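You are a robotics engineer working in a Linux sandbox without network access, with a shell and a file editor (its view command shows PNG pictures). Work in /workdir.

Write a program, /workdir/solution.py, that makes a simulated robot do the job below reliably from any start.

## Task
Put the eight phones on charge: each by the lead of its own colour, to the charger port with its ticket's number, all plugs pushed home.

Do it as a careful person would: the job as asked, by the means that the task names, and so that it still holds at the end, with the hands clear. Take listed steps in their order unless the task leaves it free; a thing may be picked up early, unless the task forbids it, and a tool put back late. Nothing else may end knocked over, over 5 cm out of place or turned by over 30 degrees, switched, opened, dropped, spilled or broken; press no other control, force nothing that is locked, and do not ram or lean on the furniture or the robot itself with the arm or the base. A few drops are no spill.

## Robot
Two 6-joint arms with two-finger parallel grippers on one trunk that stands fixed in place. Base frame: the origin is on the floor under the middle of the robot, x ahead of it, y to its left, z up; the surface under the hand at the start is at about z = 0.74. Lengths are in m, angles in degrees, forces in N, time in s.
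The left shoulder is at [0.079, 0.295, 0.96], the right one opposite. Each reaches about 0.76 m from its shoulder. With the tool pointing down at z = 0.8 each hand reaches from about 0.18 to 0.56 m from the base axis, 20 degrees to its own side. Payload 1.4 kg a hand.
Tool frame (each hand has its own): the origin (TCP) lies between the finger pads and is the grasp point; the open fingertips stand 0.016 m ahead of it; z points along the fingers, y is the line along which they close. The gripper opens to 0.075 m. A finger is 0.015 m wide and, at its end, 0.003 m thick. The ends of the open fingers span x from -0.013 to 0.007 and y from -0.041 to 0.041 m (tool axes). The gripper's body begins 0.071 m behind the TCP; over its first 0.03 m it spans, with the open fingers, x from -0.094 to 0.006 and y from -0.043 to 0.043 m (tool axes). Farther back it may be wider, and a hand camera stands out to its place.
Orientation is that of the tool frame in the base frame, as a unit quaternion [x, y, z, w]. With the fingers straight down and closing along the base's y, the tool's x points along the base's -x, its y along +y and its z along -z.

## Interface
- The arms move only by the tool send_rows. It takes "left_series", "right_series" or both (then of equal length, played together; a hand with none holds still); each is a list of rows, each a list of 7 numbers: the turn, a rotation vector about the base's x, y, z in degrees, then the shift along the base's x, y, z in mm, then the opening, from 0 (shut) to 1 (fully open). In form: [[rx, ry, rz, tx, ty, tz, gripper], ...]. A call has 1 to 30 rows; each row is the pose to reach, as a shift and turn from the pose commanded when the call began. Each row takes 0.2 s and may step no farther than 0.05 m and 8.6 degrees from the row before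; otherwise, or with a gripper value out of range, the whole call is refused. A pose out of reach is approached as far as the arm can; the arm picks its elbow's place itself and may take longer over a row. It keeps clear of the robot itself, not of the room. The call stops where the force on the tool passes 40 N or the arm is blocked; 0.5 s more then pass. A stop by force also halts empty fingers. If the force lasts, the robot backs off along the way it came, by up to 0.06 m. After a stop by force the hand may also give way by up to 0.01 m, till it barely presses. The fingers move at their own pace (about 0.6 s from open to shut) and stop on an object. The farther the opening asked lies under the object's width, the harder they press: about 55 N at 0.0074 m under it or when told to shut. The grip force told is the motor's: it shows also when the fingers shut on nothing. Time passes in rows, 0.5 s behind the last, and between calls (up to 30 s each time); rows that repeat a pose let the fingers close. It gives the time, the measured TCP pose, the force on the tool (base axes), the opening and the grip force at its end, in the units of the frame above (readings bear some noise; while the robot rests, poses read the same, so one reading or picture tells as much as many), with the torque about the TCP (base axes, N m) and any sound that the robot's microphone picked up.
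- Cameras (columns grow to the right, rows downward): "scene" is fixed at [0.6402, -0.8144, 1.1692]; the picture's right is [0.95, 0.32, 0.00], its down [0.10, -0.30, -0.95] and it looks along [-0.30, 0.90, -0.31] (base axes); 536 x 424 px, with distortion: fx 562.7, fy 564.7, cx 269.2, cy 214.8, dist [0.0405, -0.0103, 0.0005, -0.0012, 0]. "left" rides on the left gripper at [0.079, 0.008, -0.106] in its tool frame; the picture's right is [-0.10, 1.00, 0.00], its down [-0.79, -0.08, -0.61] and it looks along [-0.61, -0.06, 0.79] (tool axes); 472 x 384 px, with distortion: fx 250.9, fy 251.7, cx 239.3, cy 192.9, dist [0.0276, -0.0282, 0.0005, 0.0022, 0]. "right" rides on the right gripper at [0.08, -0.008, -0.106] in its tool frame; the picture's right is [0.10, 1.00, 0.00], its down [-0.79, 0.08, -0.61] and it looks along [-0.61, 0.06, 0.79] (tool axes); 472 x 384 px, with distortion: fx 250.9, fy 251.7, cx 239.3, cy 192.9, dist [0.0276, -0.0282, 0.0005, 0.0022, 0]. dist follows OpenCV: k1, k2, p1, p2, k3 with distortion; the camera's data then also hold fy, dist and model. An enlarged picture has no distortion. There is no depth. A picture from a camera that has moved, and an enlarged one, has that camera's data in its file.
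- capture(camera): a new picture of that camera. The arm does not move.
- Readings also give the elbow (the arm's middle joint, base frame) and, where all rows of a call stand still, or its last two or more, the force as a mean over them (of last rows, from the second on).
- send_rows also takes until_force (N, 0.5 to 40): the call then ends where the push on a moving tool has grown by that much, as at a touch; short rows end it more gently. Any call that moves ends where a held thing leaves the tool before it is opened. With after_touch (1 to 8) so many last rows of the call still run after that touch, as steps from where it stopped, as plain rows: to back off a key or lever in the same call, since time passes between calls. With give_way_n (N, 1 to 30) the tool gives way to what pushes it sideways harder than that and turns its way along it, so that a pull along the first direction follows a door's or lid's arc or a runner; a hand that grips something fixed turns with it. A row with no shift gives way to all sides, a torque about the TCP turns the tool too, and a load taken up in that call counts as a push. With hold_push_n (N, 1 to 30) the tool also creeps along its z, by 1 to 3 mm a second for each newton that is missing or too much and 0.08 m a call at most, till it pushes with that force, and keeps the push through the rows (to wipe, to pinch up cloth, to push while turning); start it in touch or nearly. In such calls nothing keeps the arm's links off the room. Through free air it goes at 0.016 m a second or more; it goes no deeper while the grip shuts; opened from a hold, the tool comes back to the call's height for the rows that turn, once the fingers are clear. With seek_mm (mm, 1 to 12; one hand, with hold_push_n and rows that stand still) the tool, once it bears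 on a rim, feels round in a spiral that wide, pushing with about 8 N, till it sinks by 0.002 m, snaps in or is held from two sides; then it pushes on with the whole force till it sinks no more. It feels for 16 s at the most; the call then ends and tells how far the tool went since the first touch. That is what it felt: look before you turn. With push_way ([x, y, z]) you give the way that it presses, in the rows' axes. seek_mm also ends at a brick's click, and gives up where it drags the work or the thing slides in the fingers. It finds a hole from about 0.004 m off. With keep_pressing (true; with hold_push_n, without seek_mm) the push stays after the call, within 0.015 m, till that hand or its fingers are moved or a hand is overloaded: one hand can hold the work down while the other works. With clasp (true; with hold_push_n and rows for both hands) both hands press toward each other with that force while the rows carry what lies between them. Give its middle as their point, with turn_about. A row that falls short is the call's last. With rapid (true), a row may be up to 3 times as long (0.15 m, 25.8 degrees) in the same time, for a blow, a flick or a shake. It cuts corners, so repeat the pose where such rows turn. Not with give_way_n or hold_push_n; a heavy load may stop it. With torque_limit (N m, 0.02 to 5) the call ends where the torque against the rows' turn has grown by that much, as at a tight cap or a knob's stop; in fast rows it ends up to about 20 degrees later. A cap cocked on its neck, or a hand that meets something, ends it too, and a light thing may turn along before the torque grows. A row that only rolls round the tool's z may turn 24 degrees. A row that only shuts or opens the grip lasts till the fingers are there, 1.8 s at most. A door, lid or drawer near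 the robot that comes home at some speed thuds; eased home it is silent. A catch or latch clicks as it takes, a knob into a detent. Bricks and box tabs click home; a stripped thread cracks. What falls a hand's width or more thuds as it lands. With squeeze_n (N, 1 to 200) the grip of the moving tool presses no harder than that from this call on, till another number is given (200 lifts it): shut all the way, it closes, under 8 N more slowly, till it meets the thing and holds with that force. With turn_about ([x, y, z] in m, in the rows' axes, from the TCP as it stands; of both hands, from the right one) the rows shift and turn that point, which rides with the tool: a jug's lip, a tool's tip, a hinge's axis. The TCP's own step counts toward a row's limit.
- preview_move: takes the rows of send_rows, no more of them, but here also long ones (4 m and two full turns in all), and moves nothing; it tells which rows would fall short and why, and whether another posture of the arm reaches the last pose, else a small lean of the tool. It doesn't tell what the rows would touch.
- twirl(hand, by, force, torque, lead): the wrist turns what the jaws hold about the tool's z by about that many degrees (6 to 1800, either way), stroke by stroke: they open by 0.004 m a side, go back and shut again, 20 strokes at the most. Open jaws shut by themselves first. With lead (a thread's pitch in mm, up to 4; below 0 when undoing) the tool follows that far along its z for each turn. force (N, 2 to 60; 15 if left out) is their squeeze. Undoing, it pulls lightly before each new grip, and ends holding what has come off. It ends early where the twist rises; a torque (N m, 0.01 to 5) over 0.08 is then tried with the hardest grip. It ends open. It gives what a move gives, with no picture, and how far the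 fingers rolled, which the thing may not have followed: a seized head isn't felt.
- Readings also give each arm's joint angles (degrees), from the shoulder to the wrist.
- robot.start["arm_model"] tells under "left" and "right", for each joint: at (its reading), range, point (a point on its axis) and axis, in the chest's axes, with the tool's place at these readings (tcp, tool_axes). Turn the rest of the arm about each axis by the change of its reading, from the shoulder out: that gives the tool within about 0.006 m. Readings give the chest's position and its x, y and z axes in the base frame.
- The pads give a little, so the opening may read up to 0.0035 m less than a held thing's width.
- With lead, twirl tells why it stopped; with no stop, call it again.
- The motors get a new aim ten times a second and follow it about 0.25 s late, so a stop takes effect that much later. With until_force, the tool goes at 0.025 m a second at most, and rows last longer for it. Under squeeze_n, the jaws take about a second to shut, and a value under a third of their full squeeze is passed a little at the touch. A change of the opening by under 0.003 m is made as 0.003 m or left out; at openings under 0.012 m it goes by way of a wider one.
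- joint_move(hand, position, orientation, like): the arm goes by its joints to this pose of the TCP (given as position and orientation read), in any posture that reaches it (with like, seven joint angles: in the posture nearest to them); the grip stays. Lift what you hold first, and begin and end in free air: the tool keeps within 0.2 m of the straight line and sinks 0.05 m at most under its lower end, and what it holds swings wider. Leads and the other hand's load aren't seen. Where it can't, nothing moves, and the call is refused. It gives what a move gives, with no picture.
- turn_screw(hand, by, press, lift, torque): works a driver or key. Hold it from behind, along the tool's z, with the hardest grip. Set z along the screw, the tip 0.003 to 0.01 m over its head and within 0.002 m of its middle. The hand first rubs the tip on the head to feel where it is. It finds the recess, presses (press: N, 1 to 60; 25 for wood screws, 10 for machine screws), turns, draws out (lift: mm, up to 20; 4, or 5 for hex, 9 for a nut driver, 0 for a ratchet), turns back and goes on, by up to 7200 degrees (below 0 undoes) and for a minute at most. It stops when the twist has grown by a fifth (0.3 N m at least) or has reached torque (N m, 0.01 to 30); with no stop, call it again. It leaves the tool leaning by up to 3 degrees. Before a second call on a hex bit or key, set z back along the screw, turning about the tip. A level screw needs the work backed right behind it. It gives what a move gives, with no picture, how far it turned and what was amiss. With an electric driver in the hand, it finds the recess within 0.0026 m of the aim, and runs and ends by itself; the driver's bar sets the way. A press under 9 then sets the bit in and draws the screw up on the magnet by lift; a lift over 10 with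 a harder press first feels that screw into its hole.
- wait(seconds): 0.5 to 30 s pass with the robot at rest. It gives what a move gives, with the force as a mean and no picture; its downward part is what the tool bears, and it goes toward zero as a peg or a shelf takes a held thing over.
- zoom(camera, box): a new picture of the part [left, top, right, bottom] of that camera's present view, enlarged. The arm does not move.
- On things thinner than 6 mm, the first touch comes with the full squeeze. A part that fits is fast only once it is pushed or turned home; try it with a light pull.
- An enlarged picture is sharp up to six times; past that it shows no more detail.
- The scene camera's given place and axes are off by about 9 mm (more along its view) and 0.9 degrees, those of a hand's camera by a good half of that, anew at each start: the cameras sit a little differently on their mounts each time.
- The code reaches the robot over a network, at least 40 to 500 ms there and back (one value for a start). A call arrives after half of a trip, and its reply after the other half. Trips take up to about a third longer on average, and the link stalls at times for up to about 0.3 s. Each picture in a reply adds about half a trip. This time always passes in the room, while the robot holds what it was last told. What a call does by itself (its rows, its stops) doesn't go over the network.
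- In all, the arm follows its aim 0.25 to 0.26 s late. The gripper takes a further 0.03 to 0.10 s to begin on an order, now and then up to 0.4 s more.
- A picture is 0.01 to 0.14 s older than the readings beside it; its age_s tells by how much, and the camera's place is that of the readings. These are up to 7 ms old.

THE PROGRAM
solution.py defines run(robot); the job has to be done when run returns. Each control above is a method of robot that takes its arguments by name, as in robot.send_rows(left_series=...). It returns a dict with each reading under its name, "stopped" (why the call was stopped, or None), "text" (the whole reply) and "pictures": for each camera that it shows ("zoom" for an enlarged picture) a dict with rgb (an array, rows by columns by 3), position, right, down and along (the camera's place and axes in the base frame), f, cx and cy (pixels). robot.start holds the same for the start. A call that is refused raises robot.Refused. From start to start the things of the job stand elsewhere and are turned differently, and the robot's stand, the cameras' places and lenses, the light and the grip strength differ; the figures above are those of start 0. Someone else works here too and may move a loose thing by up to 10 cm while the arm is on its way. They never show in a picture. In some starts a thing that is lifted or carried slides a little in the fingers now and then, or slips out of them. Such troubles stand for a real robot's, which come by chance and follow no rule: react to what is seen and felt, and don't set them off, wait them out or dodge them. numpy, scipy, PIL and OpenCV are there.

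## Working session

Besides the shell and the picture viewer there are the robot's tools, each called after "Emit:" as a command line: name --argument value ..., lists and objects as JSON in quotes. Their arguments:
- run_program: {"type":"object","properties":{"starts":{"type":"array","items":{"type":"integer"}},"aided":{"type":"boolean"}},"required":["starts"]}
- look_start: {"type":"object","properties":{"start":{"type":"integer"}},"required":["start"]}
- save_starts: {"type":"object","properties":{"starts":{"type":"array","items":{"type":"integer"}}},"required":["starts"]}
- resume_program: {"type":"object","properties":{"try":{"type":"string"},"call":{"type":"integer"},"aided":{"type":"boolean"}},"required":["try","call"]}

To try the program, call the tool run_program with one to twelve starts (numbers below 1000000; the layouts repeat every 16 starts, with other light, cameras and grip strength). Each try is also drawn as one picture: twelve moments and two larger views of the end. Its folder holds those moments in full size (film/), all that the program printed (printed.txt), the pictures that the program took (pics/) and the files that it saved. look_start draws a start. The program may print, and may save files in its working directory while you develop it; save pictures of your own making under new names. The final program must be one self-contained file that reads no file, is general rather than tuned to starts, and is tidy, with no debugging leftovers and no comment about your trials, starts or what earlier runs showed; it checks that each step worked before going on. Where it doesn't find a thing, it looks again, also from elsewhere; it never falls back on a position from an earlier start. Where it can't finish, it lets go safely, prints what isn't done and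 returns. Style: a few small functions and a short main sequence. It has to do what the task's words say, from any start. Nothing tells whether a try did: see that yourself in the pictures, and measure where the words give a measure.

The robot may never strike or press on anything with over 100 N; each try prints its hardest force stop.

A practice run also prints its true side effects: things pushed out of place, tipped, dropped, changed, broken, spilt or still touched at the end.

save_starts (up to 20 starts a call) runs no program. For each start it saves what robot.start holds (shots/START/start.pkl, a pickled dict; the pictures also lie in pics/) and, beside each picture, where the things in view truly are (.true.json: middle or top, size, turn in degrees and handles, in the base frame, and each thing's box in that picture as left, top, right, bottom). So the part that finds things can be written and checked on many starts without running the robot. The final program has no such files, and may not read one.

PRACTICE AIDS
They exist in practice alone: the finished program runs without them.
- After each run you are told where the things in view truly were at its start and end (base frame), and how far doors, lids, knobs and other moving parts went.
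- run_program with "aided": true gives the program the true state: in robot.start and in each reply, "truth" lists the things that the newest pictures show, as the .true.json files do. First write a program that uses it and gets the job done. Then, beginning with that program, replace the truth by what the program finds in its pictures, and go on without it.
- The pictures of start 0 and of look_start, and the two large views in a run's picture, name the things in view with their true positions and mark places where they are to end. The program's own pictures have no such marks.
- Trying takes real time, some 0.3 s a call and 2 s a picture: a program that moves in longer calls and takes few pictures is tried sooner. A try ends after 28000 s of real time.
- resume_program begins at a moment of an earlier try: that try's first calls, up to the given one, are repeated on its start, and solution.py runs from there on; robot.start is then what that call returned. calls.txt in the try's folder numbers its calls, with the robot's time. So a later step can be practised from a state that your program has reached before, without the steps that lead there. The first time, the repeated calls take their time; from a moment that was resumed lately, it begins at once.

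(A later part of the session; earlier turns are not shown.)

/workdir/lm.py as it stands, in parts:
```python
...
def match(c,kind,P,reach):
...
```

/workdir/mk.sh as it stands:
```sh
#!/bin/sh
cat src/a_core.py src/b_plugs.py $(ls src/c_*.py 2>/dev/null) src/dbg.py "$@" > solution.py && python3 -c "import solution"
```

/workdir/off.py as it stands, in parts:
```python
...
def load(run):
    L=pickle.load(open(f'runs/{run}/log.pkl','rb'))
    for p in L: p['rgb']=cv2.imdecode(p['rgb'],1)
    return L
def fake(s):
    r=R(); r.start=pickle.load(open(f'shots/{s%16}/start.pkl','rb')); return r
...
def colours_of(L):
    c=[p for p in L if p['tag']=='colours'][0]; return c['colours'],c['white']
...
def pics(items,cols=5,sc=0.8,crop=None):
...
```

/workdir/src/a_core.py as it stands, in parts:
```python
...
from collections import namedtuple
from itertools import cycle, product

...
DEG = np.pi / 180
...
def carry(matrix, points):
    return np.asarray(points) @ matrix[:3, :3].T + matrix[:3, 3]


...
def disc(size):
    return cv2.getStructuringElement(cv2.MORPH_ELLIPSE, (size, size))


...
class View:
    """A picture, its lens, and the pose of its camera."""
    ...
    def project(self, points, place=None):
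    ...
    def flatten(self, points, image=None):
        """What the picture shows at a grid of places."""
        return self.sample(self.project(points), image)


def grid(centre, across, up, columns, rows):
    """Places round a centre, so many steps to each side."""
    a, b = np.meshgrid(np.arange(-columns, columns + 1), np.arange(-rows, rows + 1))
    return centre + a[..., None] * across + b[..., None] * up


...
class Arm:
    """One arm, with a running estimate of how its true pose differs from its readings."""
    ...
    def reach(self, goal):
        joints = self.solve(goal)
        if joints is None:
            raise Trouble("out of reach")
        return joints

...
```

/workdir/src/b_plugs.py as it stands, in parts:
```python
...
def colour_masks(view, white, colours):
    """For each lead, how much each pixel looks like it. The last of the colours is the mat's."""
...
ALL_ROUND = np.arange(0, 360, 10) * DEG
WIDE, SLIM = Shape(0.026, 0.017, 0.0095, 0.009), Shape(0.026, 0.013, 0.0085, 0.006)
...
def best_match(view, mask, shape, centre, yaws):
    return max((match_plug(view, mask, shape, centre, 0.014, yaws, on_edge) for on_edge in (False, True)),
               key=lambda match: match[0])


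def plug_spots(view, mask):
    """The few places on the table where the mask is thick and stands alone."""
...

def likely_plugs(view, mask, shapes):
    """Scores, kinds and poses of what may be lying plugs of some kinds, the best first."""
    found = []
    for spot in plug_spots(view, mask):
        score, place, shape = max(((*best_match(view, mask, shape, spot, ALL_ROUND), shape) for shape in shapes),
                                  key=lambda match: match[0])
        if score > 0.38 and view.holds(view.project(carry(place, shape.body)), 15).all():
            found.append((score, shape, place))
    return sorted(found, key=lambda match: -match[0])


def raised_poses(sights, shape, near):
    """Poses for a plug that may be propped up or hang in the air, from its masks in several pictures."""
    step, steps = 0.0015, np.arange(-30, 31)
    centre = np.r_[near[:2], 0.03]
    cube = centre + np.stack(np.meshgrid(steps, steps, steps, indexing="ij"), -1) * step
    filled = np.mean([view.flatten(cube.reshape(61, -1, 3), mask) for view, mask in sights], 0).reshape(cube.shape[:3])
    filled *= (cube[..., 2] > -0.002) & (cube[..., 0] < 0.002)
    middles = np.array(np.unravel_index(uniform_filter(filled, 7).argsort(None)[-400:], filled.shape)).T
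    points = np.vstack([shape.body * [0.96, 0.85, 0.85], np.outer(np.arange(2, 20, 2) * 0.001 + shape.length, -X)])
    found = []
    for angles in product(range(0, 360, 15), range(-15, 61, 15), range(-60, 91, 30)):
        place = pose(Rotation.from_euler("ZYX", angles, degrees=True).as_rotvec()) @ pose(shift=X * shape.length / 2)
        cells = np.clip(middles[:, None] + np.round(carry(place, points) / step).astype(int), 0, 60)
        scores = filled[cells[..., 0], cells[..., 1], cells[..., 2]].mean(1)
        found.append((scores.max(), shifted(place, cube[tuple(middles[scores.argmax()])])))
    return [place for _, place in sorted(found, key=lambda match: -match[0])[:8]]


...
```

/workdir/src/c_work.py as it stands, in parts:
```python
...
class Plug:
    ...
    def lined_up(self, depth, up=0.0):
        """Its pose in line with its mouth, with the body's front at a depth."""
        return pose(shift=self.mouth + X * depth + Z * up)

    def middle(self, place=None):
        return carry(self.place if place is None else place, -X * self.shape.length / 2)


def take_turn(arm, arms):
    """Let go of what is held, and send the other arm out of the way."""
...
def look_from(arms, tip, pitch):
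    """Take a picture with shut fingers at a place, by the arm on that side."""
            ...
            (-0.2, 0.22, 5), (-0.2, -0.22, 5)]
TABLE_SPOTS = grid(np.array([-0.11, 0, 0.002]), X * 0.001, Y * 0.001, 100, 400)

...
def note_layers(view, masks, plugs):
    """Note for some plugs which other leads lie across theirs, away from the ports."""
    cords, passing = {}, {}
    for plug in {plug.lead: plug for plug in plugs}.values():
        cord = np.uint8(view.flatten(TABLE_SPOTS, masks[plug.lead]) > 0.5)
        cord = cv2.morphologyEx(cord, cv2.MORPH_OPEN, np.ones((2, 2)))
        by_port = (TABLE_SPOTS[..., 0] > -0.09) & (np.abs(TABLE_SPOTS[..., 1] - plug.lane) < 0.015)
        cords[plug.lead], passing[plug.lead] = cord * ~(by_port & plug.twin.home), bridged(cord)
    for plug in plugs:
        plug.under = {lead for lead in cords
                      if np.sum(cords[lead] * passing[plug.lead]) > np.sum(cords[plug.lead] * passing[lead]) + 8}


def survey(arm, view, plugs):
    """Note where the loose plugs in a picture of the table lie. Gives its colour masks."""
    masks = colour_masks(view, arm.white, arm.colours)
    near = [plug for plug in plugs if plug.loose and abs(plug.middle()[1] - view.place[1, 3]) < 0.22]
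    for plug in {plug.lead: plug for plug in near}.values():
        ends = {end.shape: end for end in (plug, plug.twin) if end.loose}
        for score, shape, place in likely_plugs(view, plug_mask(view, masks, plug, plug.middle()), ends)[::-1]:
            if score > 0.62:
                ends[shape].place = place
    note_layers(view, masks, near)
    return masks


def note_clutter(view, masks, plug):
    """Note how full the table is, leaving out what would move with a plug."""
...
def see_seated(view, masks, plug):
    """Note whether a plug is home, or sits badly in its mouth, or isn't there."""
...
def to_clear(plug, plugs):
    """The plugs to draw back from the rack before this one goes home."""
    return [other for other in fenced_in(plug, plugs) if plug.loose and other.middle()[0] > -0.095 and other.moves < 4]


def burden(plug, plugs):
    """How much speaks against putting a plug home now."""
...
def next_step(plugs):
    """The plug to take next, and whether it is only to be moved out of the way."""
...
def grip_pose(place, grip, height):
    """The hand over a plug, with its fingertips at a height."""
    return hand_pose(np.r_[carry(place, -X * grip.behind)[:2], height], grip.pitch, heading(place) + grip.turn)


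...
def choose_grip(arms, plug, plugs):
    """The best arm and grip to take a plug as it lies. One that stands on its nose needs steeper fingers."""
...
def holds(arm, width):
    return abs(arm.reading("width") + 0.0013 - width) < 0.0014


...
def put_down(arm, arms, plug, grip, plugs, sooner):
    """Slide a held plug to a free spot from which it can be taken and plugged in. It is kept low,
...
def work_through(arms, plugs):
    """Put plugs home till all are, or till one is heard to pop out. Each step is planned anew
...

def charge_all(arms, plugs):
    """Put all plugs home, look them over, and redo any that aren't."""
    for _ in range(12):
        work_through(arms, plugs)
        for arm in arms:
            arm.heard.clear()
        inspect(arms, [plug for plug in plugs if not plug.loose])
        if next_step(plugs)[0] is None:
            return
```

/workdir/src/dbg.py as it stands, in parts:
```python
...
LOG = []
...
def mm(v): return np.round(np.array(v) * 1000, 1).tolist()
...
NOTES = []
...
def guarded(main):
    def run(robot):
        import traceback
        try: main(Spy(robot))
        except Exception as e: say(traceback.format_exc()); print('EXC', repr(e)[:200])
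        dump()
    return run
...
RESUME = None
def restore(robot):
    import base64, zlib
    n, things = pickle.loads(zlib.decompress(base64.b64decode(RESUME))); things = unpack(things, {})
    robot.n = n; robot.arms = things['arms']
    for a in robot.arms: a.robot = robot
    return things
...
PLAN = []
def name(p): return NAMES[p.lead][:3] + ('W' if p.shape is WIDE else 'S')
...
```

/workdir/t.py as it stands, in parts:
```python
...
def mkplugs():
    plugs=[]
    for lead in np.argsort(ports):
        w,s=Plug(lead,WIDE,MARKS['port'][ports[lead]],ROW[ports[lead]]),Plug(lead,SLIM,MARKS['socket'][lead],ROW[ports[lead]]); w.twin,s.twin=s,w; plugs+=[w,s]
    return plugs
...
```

```bash
cd /workdir; cat t.py; echo ------; cat off.py; echo ------; cat summ.py; ls runs; nproc
```

```text
from off import *
import time,sys
ports=[1,2,0,5,3,4,7,6]
def mkplugs():
    plugs=[]
    for lead in np.argsort(ports):
        w,s=Plug(lead,WIDE,MARKS['port'][ports[lead]],ROW[ports[lead]]),Plug(lead,SLIM,MARKS['socket'][lead],ROW[ports[lead]]); w.twin,s.twin=s,w; plugs+=[w,s]
    return plugs
class A: pass
if __name__=='__main__':
  ims=[]
  for r in ['016_start16','016_start17','016_start18','016_start19','016_start20','016_start23','016_start25','016_start31']:
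    L=load(r); C,W=colours_of(L); plugs=mkplugs()
    T=[p for p in L if p['tag']=='table' and not p.get('box')]
    # first picture of each wide's turn; earlier wides are home
    done=[]; row=[]
    for p in T:
        if 'lead' not in p or not p['wide'] or p['lead'] in done: continue
        a=A(); a.white=W[p['side']]; a.colours=C; v=View(p,p['place']); t=time.time(); survey(a,v,plugs); dt=time.time()-t
        if len(done) in (1,2,3,5):
            g=grid(np.array([-0.085,v.place[1,3],0.003]),-Y*0.001,-X*0.001,230,95)
            im=v.flatten(g)[...,::-1]; im=(im*min(255/np.percentile(im,99),2)).clip(0,255).astype(np.uint8).copy()
            for q in plugs:
                if q.loose:
                    def px(P): return (int(230-(P[1]-v.place[1,3])*1000),int(95-(P[0]+0.085)*1000))
                    cv2.arrowedLine(im,px(carry(q.place,-X*0.026)),px(q.place[:3,3]),(0,0,0) if q.shape is WIDE else (255,255,0),1,tipLength=.3)
            u={NAMES[q.lead][:3]:[NAMES[l][:3] for l in q.under] for q in plugs if q.loose and q.under}
            cv2.putText(im,f"{r[9:]} {dt:.1f}s {u}".replace("'",""),(3,185),0,.42,(0,255,255)); ims.append(im)
        w=[q for q in plugs if q.lead==p['lead'] and q.shape is WIDE][0]; w.home=True; w.place=w.lined_up(0); done.append(p['lead'])
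        if len(done)>5: break
  sheet(ims,4)
------
import pickle,sys,numpy as np,cv2
exec(open('src/a_core.py').read()); exec(open('src/b_plugs.py').read()); exec(open('src/c_work.py').read()); exec(open('src/dbg.py').read())
class R: pass
def load(run):
    L=pickle.load(open(f'runs/{run}/log.pkl','rb'))
    for p in L: p['rgb']=cv2.imdecode(p['rgb'],1)
    return L
def fake(s):
    r=R(); r.start=pickle.load(open(f'shots/{s%16}/start.pkl','rb')); return r
def pnp(v):
    for reach,kinds in ((0.015,['label']),(0.005,MARKS),(0.002,MARKS),(0.002,MARKS)):
        m=[(p,find_mark(v,k,p,reach)) for k in kinds for p in MARKS[k]]
        m=[(p,x) for p,x in m if x is not None]
        if len(m)<2: continue
        P,U=map(np.array,zip(*m)); T0=v.place
        s,c=refine(np.zeros(6),np.diag([.05,.05,.05,.02,.02,.02])**2,lambda s:(v.project(P,T0@pose(s[:3],s[3:]))-U).ravel()/0.2)
        v.place=T0@pose(s[:3],s[3:])
    return (P,U,c) if len(m)>=2 else None
def colours_of(L):
    c=[p for p in L if p['tag']=='colours'][0]; return c['colours'],c['white']
def draw(im,v,shape,P,col=(0,255,255),sc=1):
    for part in (shape.body,shape.boot):
        h=cv2.convexHull(np.round(((v.project(carry(P,part))+.5)*sc-.5)*16).astype(np.int32)); cv2.polylines(im,[h],True,col,1,cv2.LINE_AA,4)
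def bgr(p,sc=1): return cv2.resize(p['rgb'][...,::-1].copy(),None,fx=sc,fy=sc,interpolation=cv2.INTER_CUBIC)
def sheet(ims,cols,out='v/a.png'):
    H=max(i.shape[0] for i in ims);W=max(i.shape[1] for i in ims)
    ims=[cv2.copyMakeBorder(i,0,H-i.shape[0],0,W-i.shape[1],0) for i in ims]
    while len(ims)%cols: ims.append(ims[0]*0)
    cv2.imwrite(out,np.vstack([np.hstack(ims[i:i+cols]) for i in range(0,len(ims),cols)]))
def show(run,tags,cols=4,crop=None,sc=1,sel=slice(None)):
    ims=[]
    for p in load(run):
        if p['tag'] in tags and ('lead' in p or p['side']=='scene'):
            im=bgr(p)
            if 'lead' in p: draw(im,View(p,p['place']),WIDE if p['wide'] else SLIM,p['plug']); im=im[::-1,::-1].copy()
            if crop: im=im[crop[1]:crop[3],crop[0]:crop[2]].copy()
            if sc!=1: im=cv2.resize(im,None,fx=sc,fy=sc,interpolation=cv2.INTER_AREA if sc<1 else cv2.INTER_CUBIC)
            cv2.putText(im,f"{p['n']} {p['tag']}",(3,12),0,.45,(0,255,255)); ims.append(im)
    sheet(ims[sel],cols)
def tables(runs,sel=slice(None),tag='table',cols=4,sc=1,crop=(0,130,472,384),only=None):
    ims=[]
    for r in runs:
        P=[p for p in load(r) if p['tag']==tag and 'n' in p and (only is None or only(p))][sel]
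        for p in P:
            im=bgr(p,sc)
            if 'lead' in p: draw(im,View(p,p['place']),WIDE if p['wide'] else SLIM,p['plug'],(255,255,0),sc)
            im=im[::-1,::-1][int(crop[1]*sc):int(crop[3]*sc),int(crop[0]*sc):int(crop[2]*sc)].copy()
            cv2.putText(im,f"{r[:3]}/{r[9:]} {p['n']} {NAMES[p['lead']] if 'lead' in p else ''}",(3,12),0,.45,(0,255,255)); ims.append(im)
    sheet(ims,cols)
def pics(items,cols=5,sc=0.8,crop=None):
    ims=[];cache={}
    for r,ns in items:
        L=cache.setdefault(r,load(r))
        for p in L:
            if p.get('n') in ns:
                im=bgr(p,sc)
                if 'lead' in p: draw(im,View(p,p['place']),WIDE if p['wide'] else SLIM,p['plug'],(255,255,0),sc)
                if p['side']!='scene': im=im[::-1,::-1].copy()
                if crop: im=im[int(crop[1]*sc):int(crop[3]*sc),int(crop[0]*sc):int(crop[2]*sc)].copy()
                cv2.putText(im,f"{r[:3]}/{r[9:]} {p['n']} {p['tag']}",(3,12),0,.45,(0,255,255)); ims.append(im)
    sheet(ims,cols)
def zooms(r,tags,lo,hi): return [p['n'] for p in load(r) if p['tag'] in tags and p.get('box') and lo<=p['n']<hi]
------
import sys,re
full='-f' in sys.argv
for r in [a for a in sys.argv[1:] if a!='-f']:
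    print('##',r); cur=[]; out=[]; ins=[]; push=None
    def flush():
        global cur
        if cur: out.append(' '.join(cur))
        cur=[]
    for l in open(f'runs/{r}/notes.txt'):
        w=l.split()
        if not w: continue
        if w[0]!='push' and push: cur.append(push); push=None
        if w[0]!='inspect' and ins and w[0][0]!='[': flush(); out.append('INSPECT '+' '.join(ins)); ins=[]
        if w[0]=='==': ck=w[2]
        elif w[0]=='PLUG':
            nm=w[1][:3]+w[2][0].upper()
            if len(w)>6: nm=(f'{nm}>{w[7]}' if w[6]=='True' else nm)+(f':{w[8]}' if float(w[8])>0.15 else '')
            flush(); cur=[f'[{ck}]',nm]
        elif w[0]=='search': cur.append('S'+w[1][1:])
        elif w[0]=='see':
            mv=eval(l[l.index('moved')+6:]); d=(mv[0]**2+mv[1]**2)**.5
            cur.append(w[1][0].upper()+w[2].lstrip('0')+(f'~{d:.0f}' if d>(2 if w[1]=='low' else 5) else '')+(f'^{mv[2]:.0f}' if abs(mv[2])>2 else ''))
        elif w[0]=='grip': cur+= [] if w[2:]==['30','0','0.019'] else ['G'+'/'.join(w[2:])]
        elif w[0]=='width': cur.append('w'+str(round(float(w[1])*1000,1)))
        elif w[0]=='held': cur.append('h'+w[1].lstrip('0'))
        elif w[0]=='push': push='P'+w[1]+('!' if w[-1]=='True' else l[l.index('['):l.index(']')+1].replace(' ',''))
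        elif w[0]=='inspect':
            v=re.findall(r'\[.*?\]',l); a,b=eval(v[0]),eval(v[1])
            ins.append(f"{b[0]}" if w[4]=='home' and float(w[3])>0.5 else f"<{w[1][:3]}{w[2]} {w[4]} {w[3]} d{b[0]} y{a[2]}>")
        elif w[0]=='down':
            b=eval(re.findall(r'\[.*?\]',l)[1])
            if max(map(abs,b))>2.5: cur.append('dn'+str(b).replace(' ',''))
        elif w[0] in('near','pulled'): pass
        elif w[0]=='putdown': v=re.findall(r'\[.*?\]',l); b=eval(v[1]); cur.append(f'PUT({b[0]:.0f},{b[1]:.0f},{eval(v[0])[2]:.0f},r{w[-1]})')
        elif 'out of reach, approached' in l: cur.append(w[0]+'short')
        else: cur.append('<'+re.sub(r'TROUBLE |\(\w+ hand\)|; the comm.*','',l.strip())[:80]+'>')
    if push: cur.append(push)
    flush()
    if ins: out.append('INSPECT '+' '.join(ins))
    plain=re.compile(r'^\[\d+\] [\w:.]+( S[.\d]+)( C[.\d]+)? H[.\d]+(~\d+)? L[.\d]+(~\d)? w[.\d]+ h[.\d]+ h[.\d]+ P\d+!$')
    line=''
    for c in out:
        if not full and plain.match(c): line+=' '+c.split()[1]
        elif not full and re.match(r'^\[\d+\] \S+ S[.\d]+$',c): line+=' ('+c.split()[1]+')'
        elif not full and 'COVERED' in c and len(c.split())==4: line+=' '+c.split()[1]+'<'+c.split()[3][:3]
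        else:
            print((line+' ' if line else '')+c); line=''
    if line: print(line)
002_start1
003_start0
004_start0
004_start13
005_start0
006_start13
006_start14
006_start5
006_start9
007_start13
007_start14
007_start5
007_start9
008_start13
008_start5
009_start5
010_start5
011_start5
012_start5
013_start13
013_start5
014_start12
014_start8
014_start9
015_start9
016_start16
016_start17
016_start18
016_start19
016_start20
016_start23
016_start25
016_start31
2
```

```bash
cd /workdir; python3 - <<'E'
import re
s=open('src/b_plugs.py').read()
a=s.index('def likely_plugs'); b=s.index('def raised_poses')
s=s[:a]+'''def likely_plugs(view, mask, shapes):
    """Scores, kinds and poses of what may be lying plugs of some kinds, the best first."""
    matches = [[best_match(view, mask, shape, spot, ALL_ROUND) for shape in shapes] for spot in plug_spots(view, mask)]
    scores = np.array([[score for score, _ in match] for match in matches]).reshape(-1, len(shapes))
    # The clear finds are of different kinds.
    kinds, clear = scores.argmax(1), np.flatnonzero(scores.max(1) > 0.6)
    rows, columns = linear_sum_assignment(-scores[clear])
    kinds[clear[rows]] = columns
    found = [(match[kind][0], shapes[kind], match[kind][1]) for match, kind in zip(matches, kinds)]
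    return sorted([(score, shape, place) for score, shape, place in found
                   if score > 0.38 and view.holds(view.project(carry(place, shape.body)), 15).all()],
                  key=lambda find: -find[0])


'''+s[b:]
open('src/b_plugs.py','w').write(s)
s=open('src/c_work.py').read()
s=s.replace("plug.middle()), ends)[::-1]","plug.middle()), list(ends))[::-1]")
s=s.replace('''        cord = np.uint8(view.flatten(TABLE_SPOTS, masks[plug.lead]) > 0.5)
        cord = cv2.morphologyEx(cord, cv2.MORPH_OPEN, np.ones((2, 2)))
''','''        span = sum(np.linalg.norm(TABLE_SPOTS - end.middle(), axis=2) for end in (plug, plug.twin))
        cord = np.uint8((view.flatten(TABLE_SPOTS, masks[plug.lead]) > 0.5) & (span < CORD + 0.03))
        cord = cv2.morphologyEx(cord, cv2.MORPH_OPEN, disc(3))
''')
s=s.replace('''TABLE_SPOTS = grid(''','''CORD = 0.27
TABLE_SPOTS = grid(''')
open('src/c_work.py','w').write(s)
E
python3 t.py
```

```text
(no output)
```

View /workdir/v/a.png

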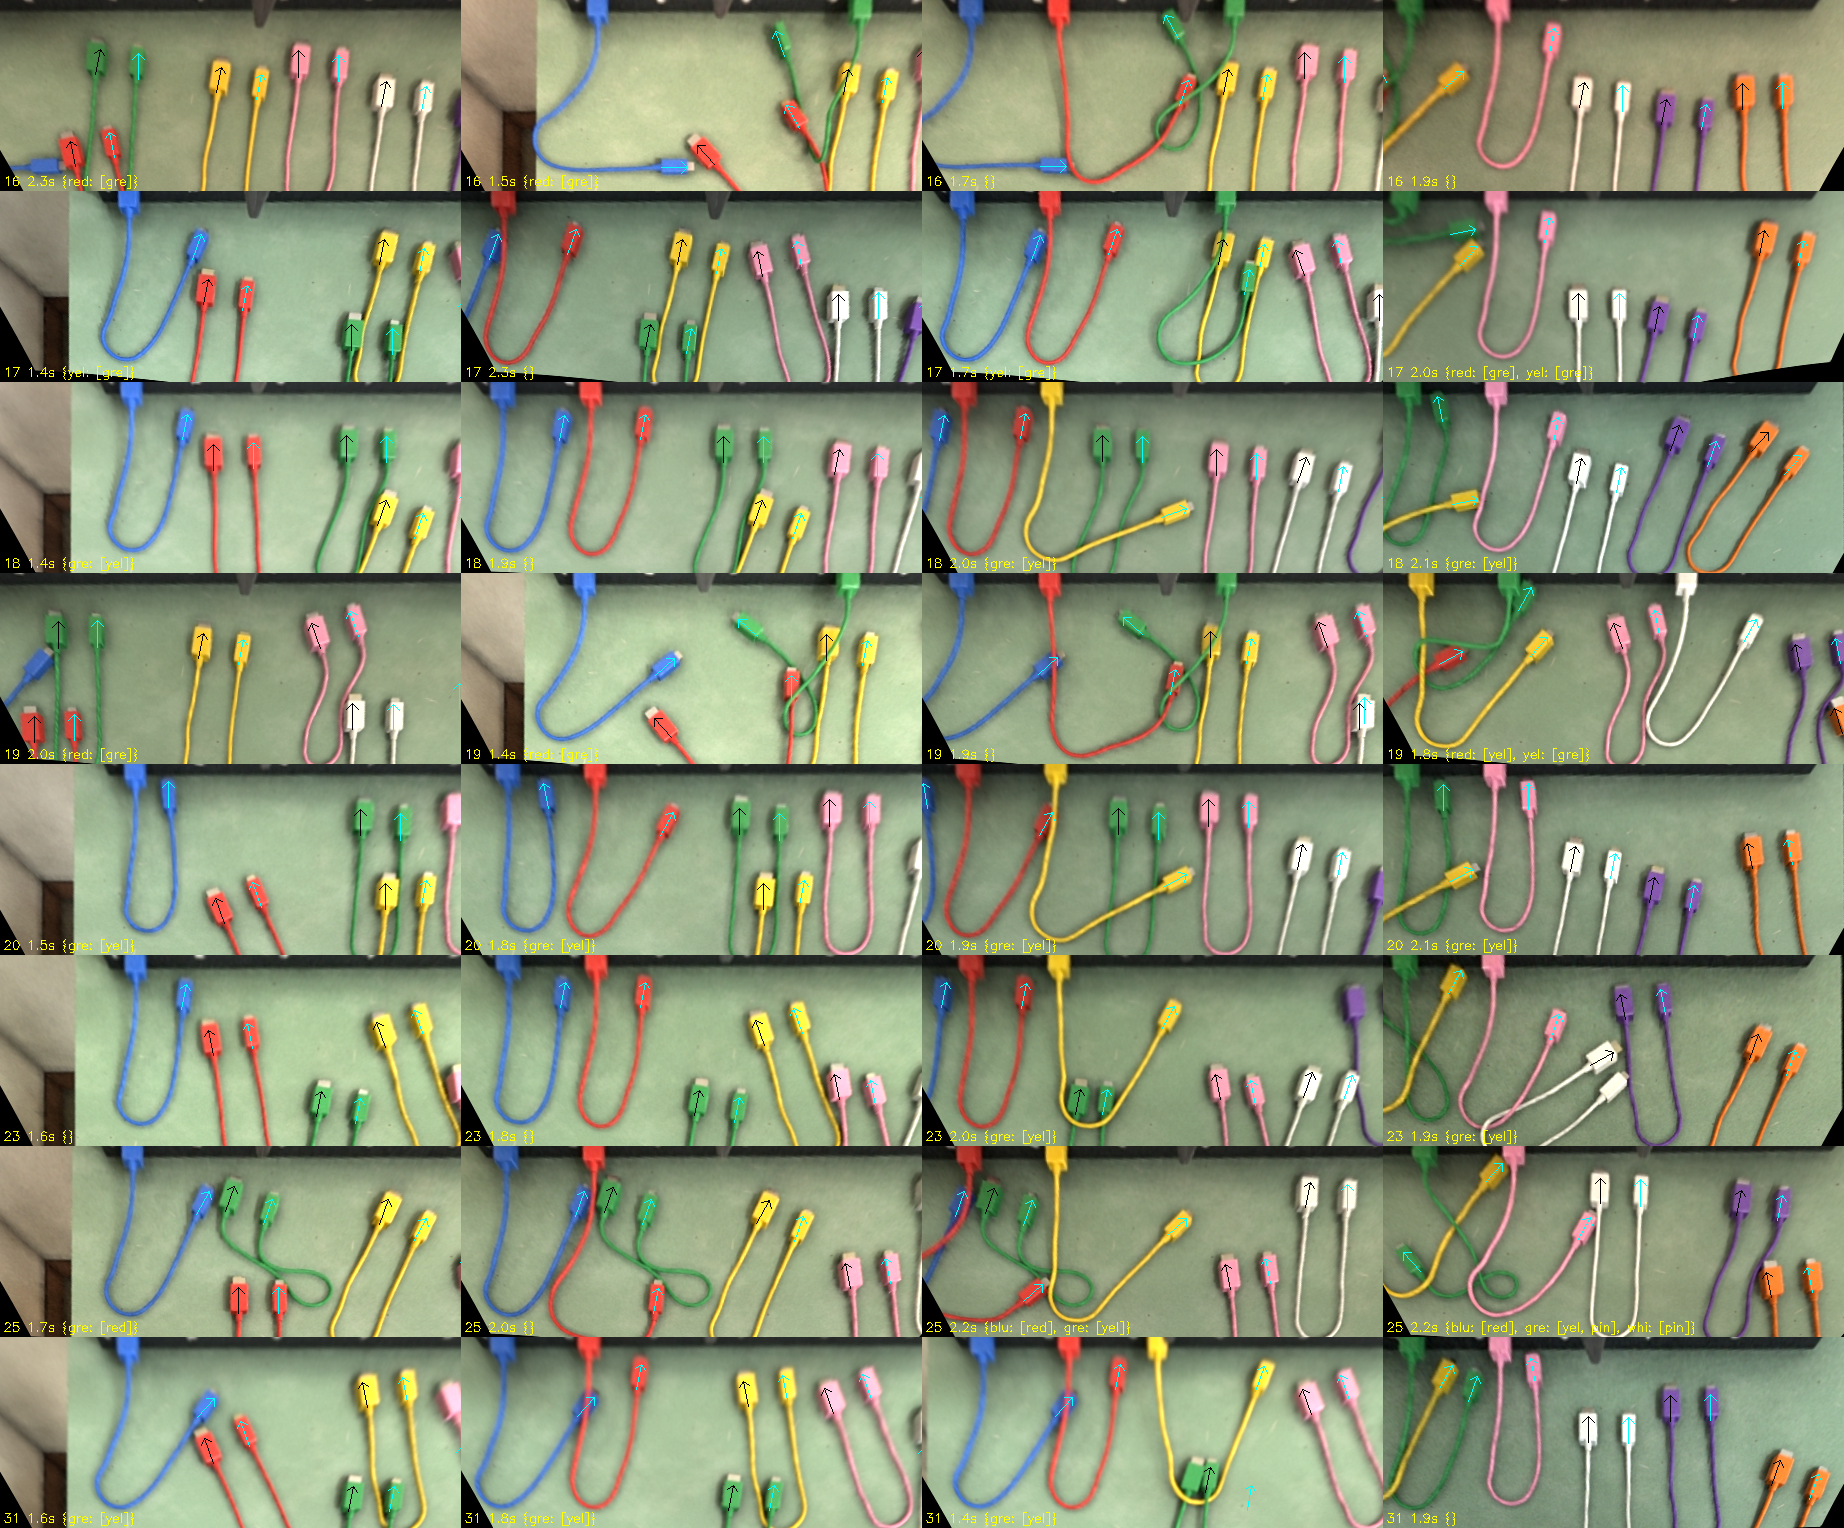

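```bash
cd /workdir; cat > t2.py <<'E'
from t import *
import traceback
r='016_start19'; L=load(r); C,W=colours_of(L); plugs=mkplugs()
rob=fake(19); rob.tag=''; rob.t=0
arms=[Arm(rob,s) for s in('left','right')]
for a in arms:
    p=[p for p in L if p['side']==a.side and 'state' in p][-1]; a.state=p['state'].copy(); a.white=W[a.side]; a.colours=C
    def mv(*g,a=a,**k):
        for x in g: a.joints=a.reach(x)
    a.move=mv
T=[p for p in L if p['tag']=='table' and not p.get('box')]
for p in T[:2]:
    a=arms[p['side']=='right']; v=View(p,p['place']); masks=survey(a,v,plugs)
for q in plugs: print(name(q),mm(q.middle()[:2]),round(burden(q,plugs),2),[name(o) for o in to_clear(q,plugs)],end='; ')
print(); q,only=next_step(plugs); print(name(q),only,PLAN)
for q in plugs[:8]:
    note_clutter(v,masks,q); t=time.time()
    a,g=choose_grip(arms,q,plugs); a.joints=a.reach(grip_pose(q.place,g,0.001))
    for w in (q.shape.width,q.shape.height):
        a.reply=dict(a.reply); a.reply[a.side+'_width']=w-0.0013; old=q.place; a.joints=a.reach(grip_pose(q.place,g,0.001))
        put_down(a,arms,q,g,plugs,[o for o in plugs if o is not q]); print(name(q),a.side,g[0]/DEG//1,mm(old[:2,3]),NOTES[-1],round(time.time()-t,1)); q.place=old
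E
python3 t2.py
cat > t3.py <<'E'
from t import *
# seated regression: all inspect zooms with their logged plug
for r in ['016_start16','016_start17','016_start25','016_start31']:
    L=load(r); C,W=colours_of(L); plugs=mkplugs(); out=[]
    for q in plugs: q.home=True; q.place=q.lined_up(0)
    for p in L:
        if p['tag']=='inspect' and p.get('box') and 'lead' in p:
            q=[q for q in plugs if q.lead==p['lead'] and (q.shape is WIDE)==p['wide']][0]; q.home=True; q.in_mouth=False
            LOG.append({}); v=View(p,p['place']); see_seated(v,colour_masks(v,W[p['side']],C),q)
            w=NOTES[-1].split(); out.append(f"{name(q)}{w[3][1:]}"+('' if w[4]=='home' else '<'+str(p['n'])+' '+' '.join(w[4:])+'>')); q.home=True;q.in_mouth=False;q.place=q.lined_up(0)
    print(r,' '.join(out))
E
python3 t3.py
```

```text
bluW [-4.0, 291.1] 0.1 []; bluS [-83.0, 215.1] 11.0 ['greW', 'greS']; redW [-147.0, 220.1] 3.6 ['bluS', 'greW']; redS [-145.0, 180.1] 7.5 ['bluW', 'bluS', 'greW']; yelW [-64.0, 53.1] 2.1 ['greW', 'greS']; yelS [-70.0, 13.1] 5.0 ['greW', 'greS']; greW [-52.0, 197.1] 3.6 ['yelW', 'yelS']; greS [-53.0, 157.1] 9.5 ['yelW', 'yelS']; pinW [-113.0, -41.0] 0.1 []; pinS [-113.0, -41.0] 6.0 []; whiW [-113.0, -123.0] 0.1 []; whiS [-113.0, -123.0] 7.0 ['yelS']; purW [-113.0, -205.0] 0.1 []; purS [-113.0, -205.0] 3.0 []; oraW [-113.0, -287.0] 0.1 []; oraS [-113.0, -287.0] 3.0 []; 
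bluW False ['bluW', 0.1]
bluW left 29.0 [8.8, 288.8]  putdown [0.0, 0.0, -10.0] [-47.2, 307.7, 4.8] 0 0.1
bluW left 29.0 [8.8, 288.8]  putdown [0.0, 0.0, -10.0] [-47.2, 307.7, 4.8] 0 0.1
bluS left 29.0 [-73.0, 206.7]  putdown [0.0, 0.0, -30.0] [-98.7, 233.5, 4.2] 0 0.1
bluS left 29.0 [-73.0, 206.7]  putdown [0.0, 0.0, -30.0] [-98.7, 233.5, 4.2] 1 0.1
redW left 29.0 [-134.0, 220.1]  putdown [0.0, 0.0, 15.0] [-147.4, 253.4, 4.8] 0 0.1
redW left 29.0 [-134.0, 220.1]  putdown [0.0, 0.0, 15.0] [-147.4, 253.4, 4.8] 1 0.1
redS left 29.0 [-132.0, 180.1]  putdown [0.0, 0.0, -45.0] [-150.8, 100.8, 4.2] 0 0.1
redS left 29.0 [-132.0, 180.1]  putdown [0.0, 0.0, -45.0] [-150.8, 100.8, 4.2] 1 0.1
yelW left 29.0 [-51.2, 50.8]  putdown [0.0, 0.0, 15.0] [-97.4, 93.4, 4.8] 0 0.1
yelW left 29.0 [-51.2, 50.8]  putdown [0.0, 0.0, 15.0] [-97.4, 93.4, 4.8] 1 0.1
yelS left 29.0 [-57.2, 10.8]  putdown [0.0, 0.0, -15.0] [-97.4, 6.6, 4.2] 0 0.1
yelS left 29.0 [-57.2, 10.8]  putdown [0.0, 0.0, -15.0] [-97.4, 6.6, 4.2] 1 0.1
greW left 29.0 [-39.0, 197.1]  putdown [0.0, 0.0, 0.0] [-97.0, 160.0, 4.8] 0 0.1
greW left 29.0 [-39.0, 197.1]  putdown [0.0, 0.0, 0.0] [-97.0, 160.0, 4.8] 1 0.1
greS left 29.0 [-40.0, 157.1]  putdown [0.0, 0.0, -15.0] [-97.4, 136.6, 4.2] 0 0.1
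greS left 29.0 [-40.0, 157.1]  putdown [0.0, 0.0, -15.0] [-97.4, 136.6, 4.2] 1 0.1
016_start16 bluW.0 redW.84 redS.84 yelS.16<360 MISSING [0.1, 0.2, 0.9] [-6.0, 0.5, -0.1]> yelW.0 greW.23<364 MISSING [-0.1, -0.0, -0.7] [-0.7, -0.9, 0.0]> whiS.15<365 MISSING [-0.0, 0.1, 0.2] [-6.3, 0.5, -0.1]> bluS.14<366 MISSING [0.0, 0.1, -0.5] [-5.9, -0.2, -0.0]> pinW.0 whiW.0 pinS.15<371 MISSING [0.0, 0.1, 0.1] [-6.1, -0.1, -0.0]> greS.15<372 MISSING [-0.0, 0.1, 0.2] [-6.1, -0.1, -0.0]> purW.0 oraW.0 oraS.17<378 MISSING [-0.1, 0.1, -0.2] [-6.6, -0.4, -0.1]> purS.15<379 MISSING [-0.0, 0.1, 1.1] [-6.5, 0.6, -0.1]> bluW.0 redW.85 redS.84 yelS.99 yelW.0 greW.0 whiS.16<620 MISSING [-0.0, 0.1, 0.0] [-6.3, 0.3, -0.0]> bluS.14<621 MISSING [0.0, 0.1, -0.0] [-5.9, 0.1, -0.0]> pinW.88 whiW.0 pinS.74 greS.86 purW.0 oraW.31<632 MISSING [0.2, -0.0, 0.9] [-1.5, 1.4, 0.0]> oraS.95 purS.97 bluW.0 redW.87 redS.98 yelS.99 yelW.0 greW.0 whiS.15<688 MISSING [0.0, 0.1, 0.6] [-6.2, 0.3, -0.1]> bluS.15<689 MISSING [0.0, 0.1, 0.1] [-5.9, 0.1, -0.0]> pinW.89 whiW.0 pinS.75 greS.88 purW.0 oraW.31<700 MISSING [0.2, 0.0, 1.0] [-1.5, 1.3, -0.0]> oraS.97 purS.96 bluW.0 redW.85 redS.87 yelS.99 yelW.0 greW.0 whiS.16<885 MISSING [-0.1, 0.0, -0.2] [-6.1, 0.5, -0.0]> bluS.14<886 MISSING [-0.0, 0.1, 0.1] [-5.8, 0.0, -0.0]> pinW.89 whiW.0 pinS.72 greS.87 purW.0 oraW.0 oraS.87 purS.98 bluW.0 redW.82 redS.98 yelS.99 yelW.87 greW.0 whiS.72 bluS.8 pinW.9 whiW.0 pinS.75 greS.85 purW.0 oraW.0 oraS.92 purS.97 bluW.0 redW.82 redS.81 yelS.99 yelW.86 greW.0 whiS.71 bluS.81 pinW.88 whiW.0 pinS.75 greS.86 purW.0 oraW.0 oraS.9 purS.98
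016_start17 bluW.0 redW.85 redS.83 yelS.0 yelW.9 greW.0<394 LOOSE [0.4, 0.6, -9.3] [-0.9, 0.5, -0.2]> whiS.15<395 MISSING [0.1, 0.1, 0.4] [-6.3, 0.5, -0.1]> bluS.13<396 MISSING [0.0, 0.1, 0.4] [-6.1, -0.1, -0.0]> pinW.0 whiW.0 pinS.17<402 MISSING [0.1, 0.1, 1.2] [-6.2, 0.3, -0.1]> greS.13<403 MISSING [-0.0, 0.1, 1.0] [-6.2, 0.5, -0.0]> purW.0 oraW.0 oraS.15<408 MISSING [-0.0, 0.1, -0.6] [-5.8, -0.4, -0.0]> purS.15<409 MISSING [0.0, 0.1, 0.8] [-5.8, 0.5, -0.0]> bluW.0 redW.86 redS.81 yelS.0 yelW.0 greW.0 whiS.15<463 MISSING [0.1, 0.2, 1.7] [-6.5, 0.8, -0.1]> bluS.15<464 MISSING [0.0, 0.1, 0.7] [-6.4, 0.6, -0.0]> pinW.0 whiW.0 pinS.16<470 MISSING [0.1, 0.1, 0.9] [-5.9, -0.5, -0.0]> greS.14<471 MISSING [-0.0, 0.1, 1.2] [-5.9, 0.5, -0.0]> purW.0 oraW.0 oraS.14<476 MISSING [0.0, 0.1, -0.8] [-5.8, -0.3, -0.0]> purS.16<477 MISSING [0.0, 0.1, 0.3] [-5.8, 0.3, -0.0]> bluW.0 redW.87 redS.84 yelS.99 yelW.78 greW.0 whiS.73 bluS.83 pinW.89 whiW.0 pinS.7 greS.79 purW.0 oraW.0 oraS.95 purS.99
016_start25 bluW.0 redW.92 redS.86 yelS.2<634 MISSING [0.1, 0.3, 2.4] [-6.2, 0.9, -0.1]> yelW.87 greW.93<638 LOOSE [-0.8, -1.0, 1.9] [-1.6, -0.2, 0.2]> whiS.16<639 MISSING [0.0, 0.1, 0.7] [-6.5, 0.4, -0.1]> bluS.82 pinW.65 whiW.0<644 LOOSE [0.9, 1.2, -11.8] [-1.1, 0.7, -0.3]> pinS.9 greS.94<646 LOOSE [-0.3, -0.2, -7.9] [-1.3, 0.7, 0.1]> purW.0 oraW.0 oraS.96 purS.98 bluW.0 redW.89 redS.9 yelS.2<702 MISSING [0.1, 0.2, 3.1] [-7.2, 1.1, -0.1]> yelW.83 greW.99 whiS.16<707 MISSING [0.0, 0.1, -0.4] [-6.6, 0.7, -0.1]> bluS.98 pinW.66 whiW.0<712 LOOSE [1.0, 1.1, -11.3] [-1.2, 0.6, -0.3]> pinS.91 greS.95<714 LOOSE [-0.2, -0.1, -8.0] [-1.3, 0.6, 0.0]> purW.0 oraW.0 oraS.94 purS.99 bluW.0 redW.91 redS.9 yelS.2<800 MISSING [0.1, 0.2, 3.0] [-5.3, 0.8, -0.1]> yelW.85 greW.99 whiS.16<805 MISSING [0.1, 0.2, 0.8]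 [-6.6, 0.7, -0.1]> bluS.98 pinW.75 whiW.0 pinS.89 greS.96<812 LOOSE [0.1, -1.4, -5.8] [-1.8, -0.4, 0.3]> purW.0 oraW.0 oraS.95 purS.97 greW.99 bluW.0 redW.9 redS.9 yelS.18<868 MISSING [0.0, 0.2, 2.6] [-6.1, 0.6, -0.1]> yelW.85 greW.98 whiS.17<873 MISSING [0.1, 0.2, 1.7] [-6.2, 1.0, -0.1]> bluS.0 pinW.66 whiW.0 pinS.89 greS.95<880 LOOSE [-0.0, -0.7, -7.5] [-1.6, 0.5, 0.2]> purW.0 oraW.0 oraS.96 purS.98 bluW.0 redW.93 redS.9 yelS.16<1083 MISSING [0.0, 0.1, 0.9] [-6.2, 0.5, -0.1]> yelW.84 greW.0 whiS.17<1088 MISSING [0.1, 0.2, 1.1] [-6.5, 0.5, -0.1]> bluS.98 pinW.68 whiW.0 pinS.89 greS.82 purW.0 oraW.0 oraS.96 purS.0 bluW.0 redW.9 redS.89 yelS.17<1279 MISSING [0.0, 0.2, 1.6] [-6.4, 0.9, -0.1]> yelW.26<1282 MISSING [-0.2, 0.1, -0.8] [-0.7, -1.4, -0.0]> greW.99 whiS.17<1284 MISSING [0.0, 0.1, 0.6] [-6.4, 0.6, -0.1]> bluS.0 pinW.35<1288 MISSING [0.2, -0.0, 10.3] [-1.4, -2.5, 0.0]> whiW.99 pinS.89 greS.92 purW.0 oraW.0 oraS.9 purS.96 bluW.0 redW.93 redS.93 yelS.21<1466 MISSING [0.2, 0.2, 2.4] [-6.2, 0.9, -0.1]> yelW.18<1469 MISSING [0.4, 0.1, 2.0] [-0.5, -0.5, -0.0]> greW.0 whiS.86 bluS.0 pinW.35 whiW.0 pinS.89 greS.96 purW.0 oraW.0 oraS.93 purS.98 bluW.0 redW.91 redS.93 yelS.19<1557 MISSING [0.1, 0.2, 1.9] [-6.4, 1.1, -0.1]> yelW.19<1560 MISSING [-0.3, 0.2, -2.6] [-0.9, -1.5, -0.0]> greW.23<1561 MISSING [-0.1, -0.0, -0.4] [-0.7, -1.0, 0.0]> whiS.83<1562 LOOSE [-0.3, -0.3, -2.5] [-1.9, 0.1, 0.1]> bluS.98 pinW.38<1566 MISSING [0.2, -0.2, 1.1] [-0.8, 1.7, 0.1]> whiW.0 pinS.89 greS.96 purW.0 oraW.0 oraS.93 purS.99
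016_start31 bluW.0 redW.89 redS.79 yelS.97 yelW.85 greW.0 whiS.7 bluS.8 pinW.0 whiW.99 pinS.73 greS.91 purW.0 oraW.85 oraS.97 purS.98
```

```bash
cd /workdir; python3 -c "
from off import *
pics([('016_start16',[364,632,700]),('016_start17',[394]),('016_start25',[1282,1288,1469,1561,1566,644])],5,0.7)"
```

```text
(no output)
```

View /workdir/v/a.png

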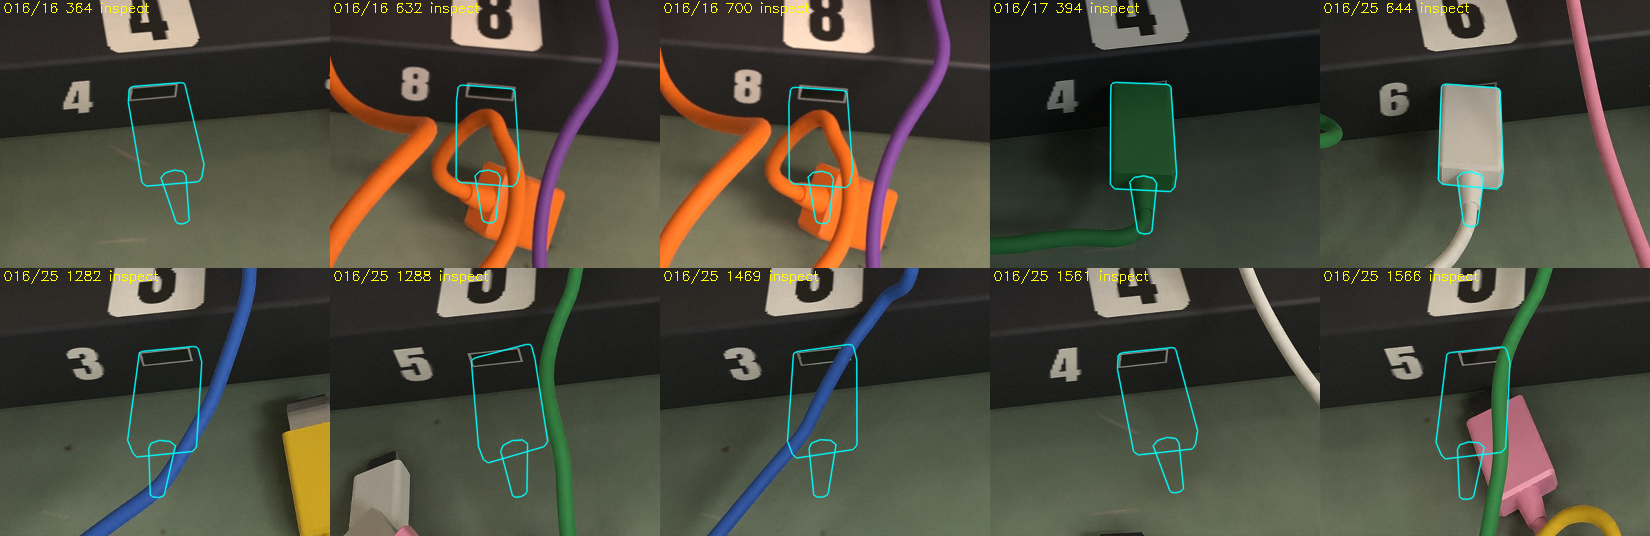

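```bash
cd /workdir; python3 - <<'E'
s=open('src/c_work.py').read()
a=s.index('def charge_all')
s=s[:a]+'''def retry(step, *arguments):
    """Do a step, and begin it anew if it doesn't work."""
    for _ in range(2):
        with suppress(Trouble):
            return step(*arguments)
    return step(*arguments)


def charge_all(arms, plugs):
    """Put all plugs home, look them over, and redo any that aren't."""
    for _ in range(12):
        work_through(arms, plugs)
        for arm in arms:
            arm.heard.clear()
        retry(inspect, arms, [plug for plug in plugs if not plug.loose])
        if next_step(plugs)[0] is None:
            return


def run(robot):
    arms = [Arm(robot, side) for side in ("left", "right")]
    robot.arms = arms  #D
    try:
        plugs = retry(get_ready, arms)
        note_colours(arms)  #D
        charge_all(arms, plugs)
        for plug in plugs:
            if not plug.home:
                print(f"Not done: {plug} isn't home.")
        last_looks(arms, plugs)  #D
    except Trouble as trouble:
        print(f"Not done: the work had to stop ({trouble}).")
    with suppress(Trouble):
        retry(take_turn, None, arms)
'''
open('src/c_work.py','w').write(s)
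s=open('src/a_core.py').read()
s=s.replace("from itertools import","from contextlib import suppress\nfrom itertools import")
open('src/a_core.py','w').write(s)
E
cat >> src/dbg.py <<'E'
def note_colours(arms):
    LOG.append(dict(tag='colours',n=-1,colours=arms[0].colours,white={a.side:a.white for a in arms},side=None,rgb=cv2.imencode('.png',np.zeros((2,2,3),np.uint8))[1]))
def last_looks(arms, plugs):
    arms[0].robot.tag='end'
    for y in (0.15,-0.15): look_from(arms,[-0.14,y,0.17],20*DEG)
    print('tries',sum(p.tries for p in plugs),'moves',sum(p.moves for p in plugs))
E
cat > src/x7.py <<'E'
def resumed(robot):
    S=restore(robot); arms,plugs=S['arms'],S['plugs']; note_colours(arms)
    charge_all(arms,plugs); print('not done:',[name(p) for p in plugs if not p.home]); last_looks(arms,plugs); take_turn(None,arms)
run=guarded(resumed if RESUME else run)
E
./mk.sh src/x7.py; rm -rf src_017; cp -r src src_017; cat res.py; python3 -m pyflakes solution.py 2>/dev/null | head
```

```text
import sys,pickle,base64,zlib
S=pickle.load(open(f'runs/{sys.argv[1]}/saved.pkl','rb')); n=int(sys.argv[2])
open('solution.py','a').write('\nRESUME = %r\n'%base64.b64encode(zlib.compress(pickle.dumps((n,S[n][1])))))
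```

```bash
cd /workdir; sed -i 's/^run=guarded.*/run=guarded(lambda robot, real=run: (resumed if RESUME else real)(robot))/' src/x7.py; ./mk.sh src/x7.py; rm -rf src_017; cp -r src src_017; tail -3 solution.py
```

```text
    S=restore(robot); arms,plugs=S['arms'],S['plugs']; note_colours(arms)
    charge_all(arms,plugs); print('not done:',[name(p) for p in plugs if not p.home]); last_looks(arms,plugs); take_turn(None,arms)
run=guarded(lambda robot, real=run: (resumed if RESUME else real)(robot))
```

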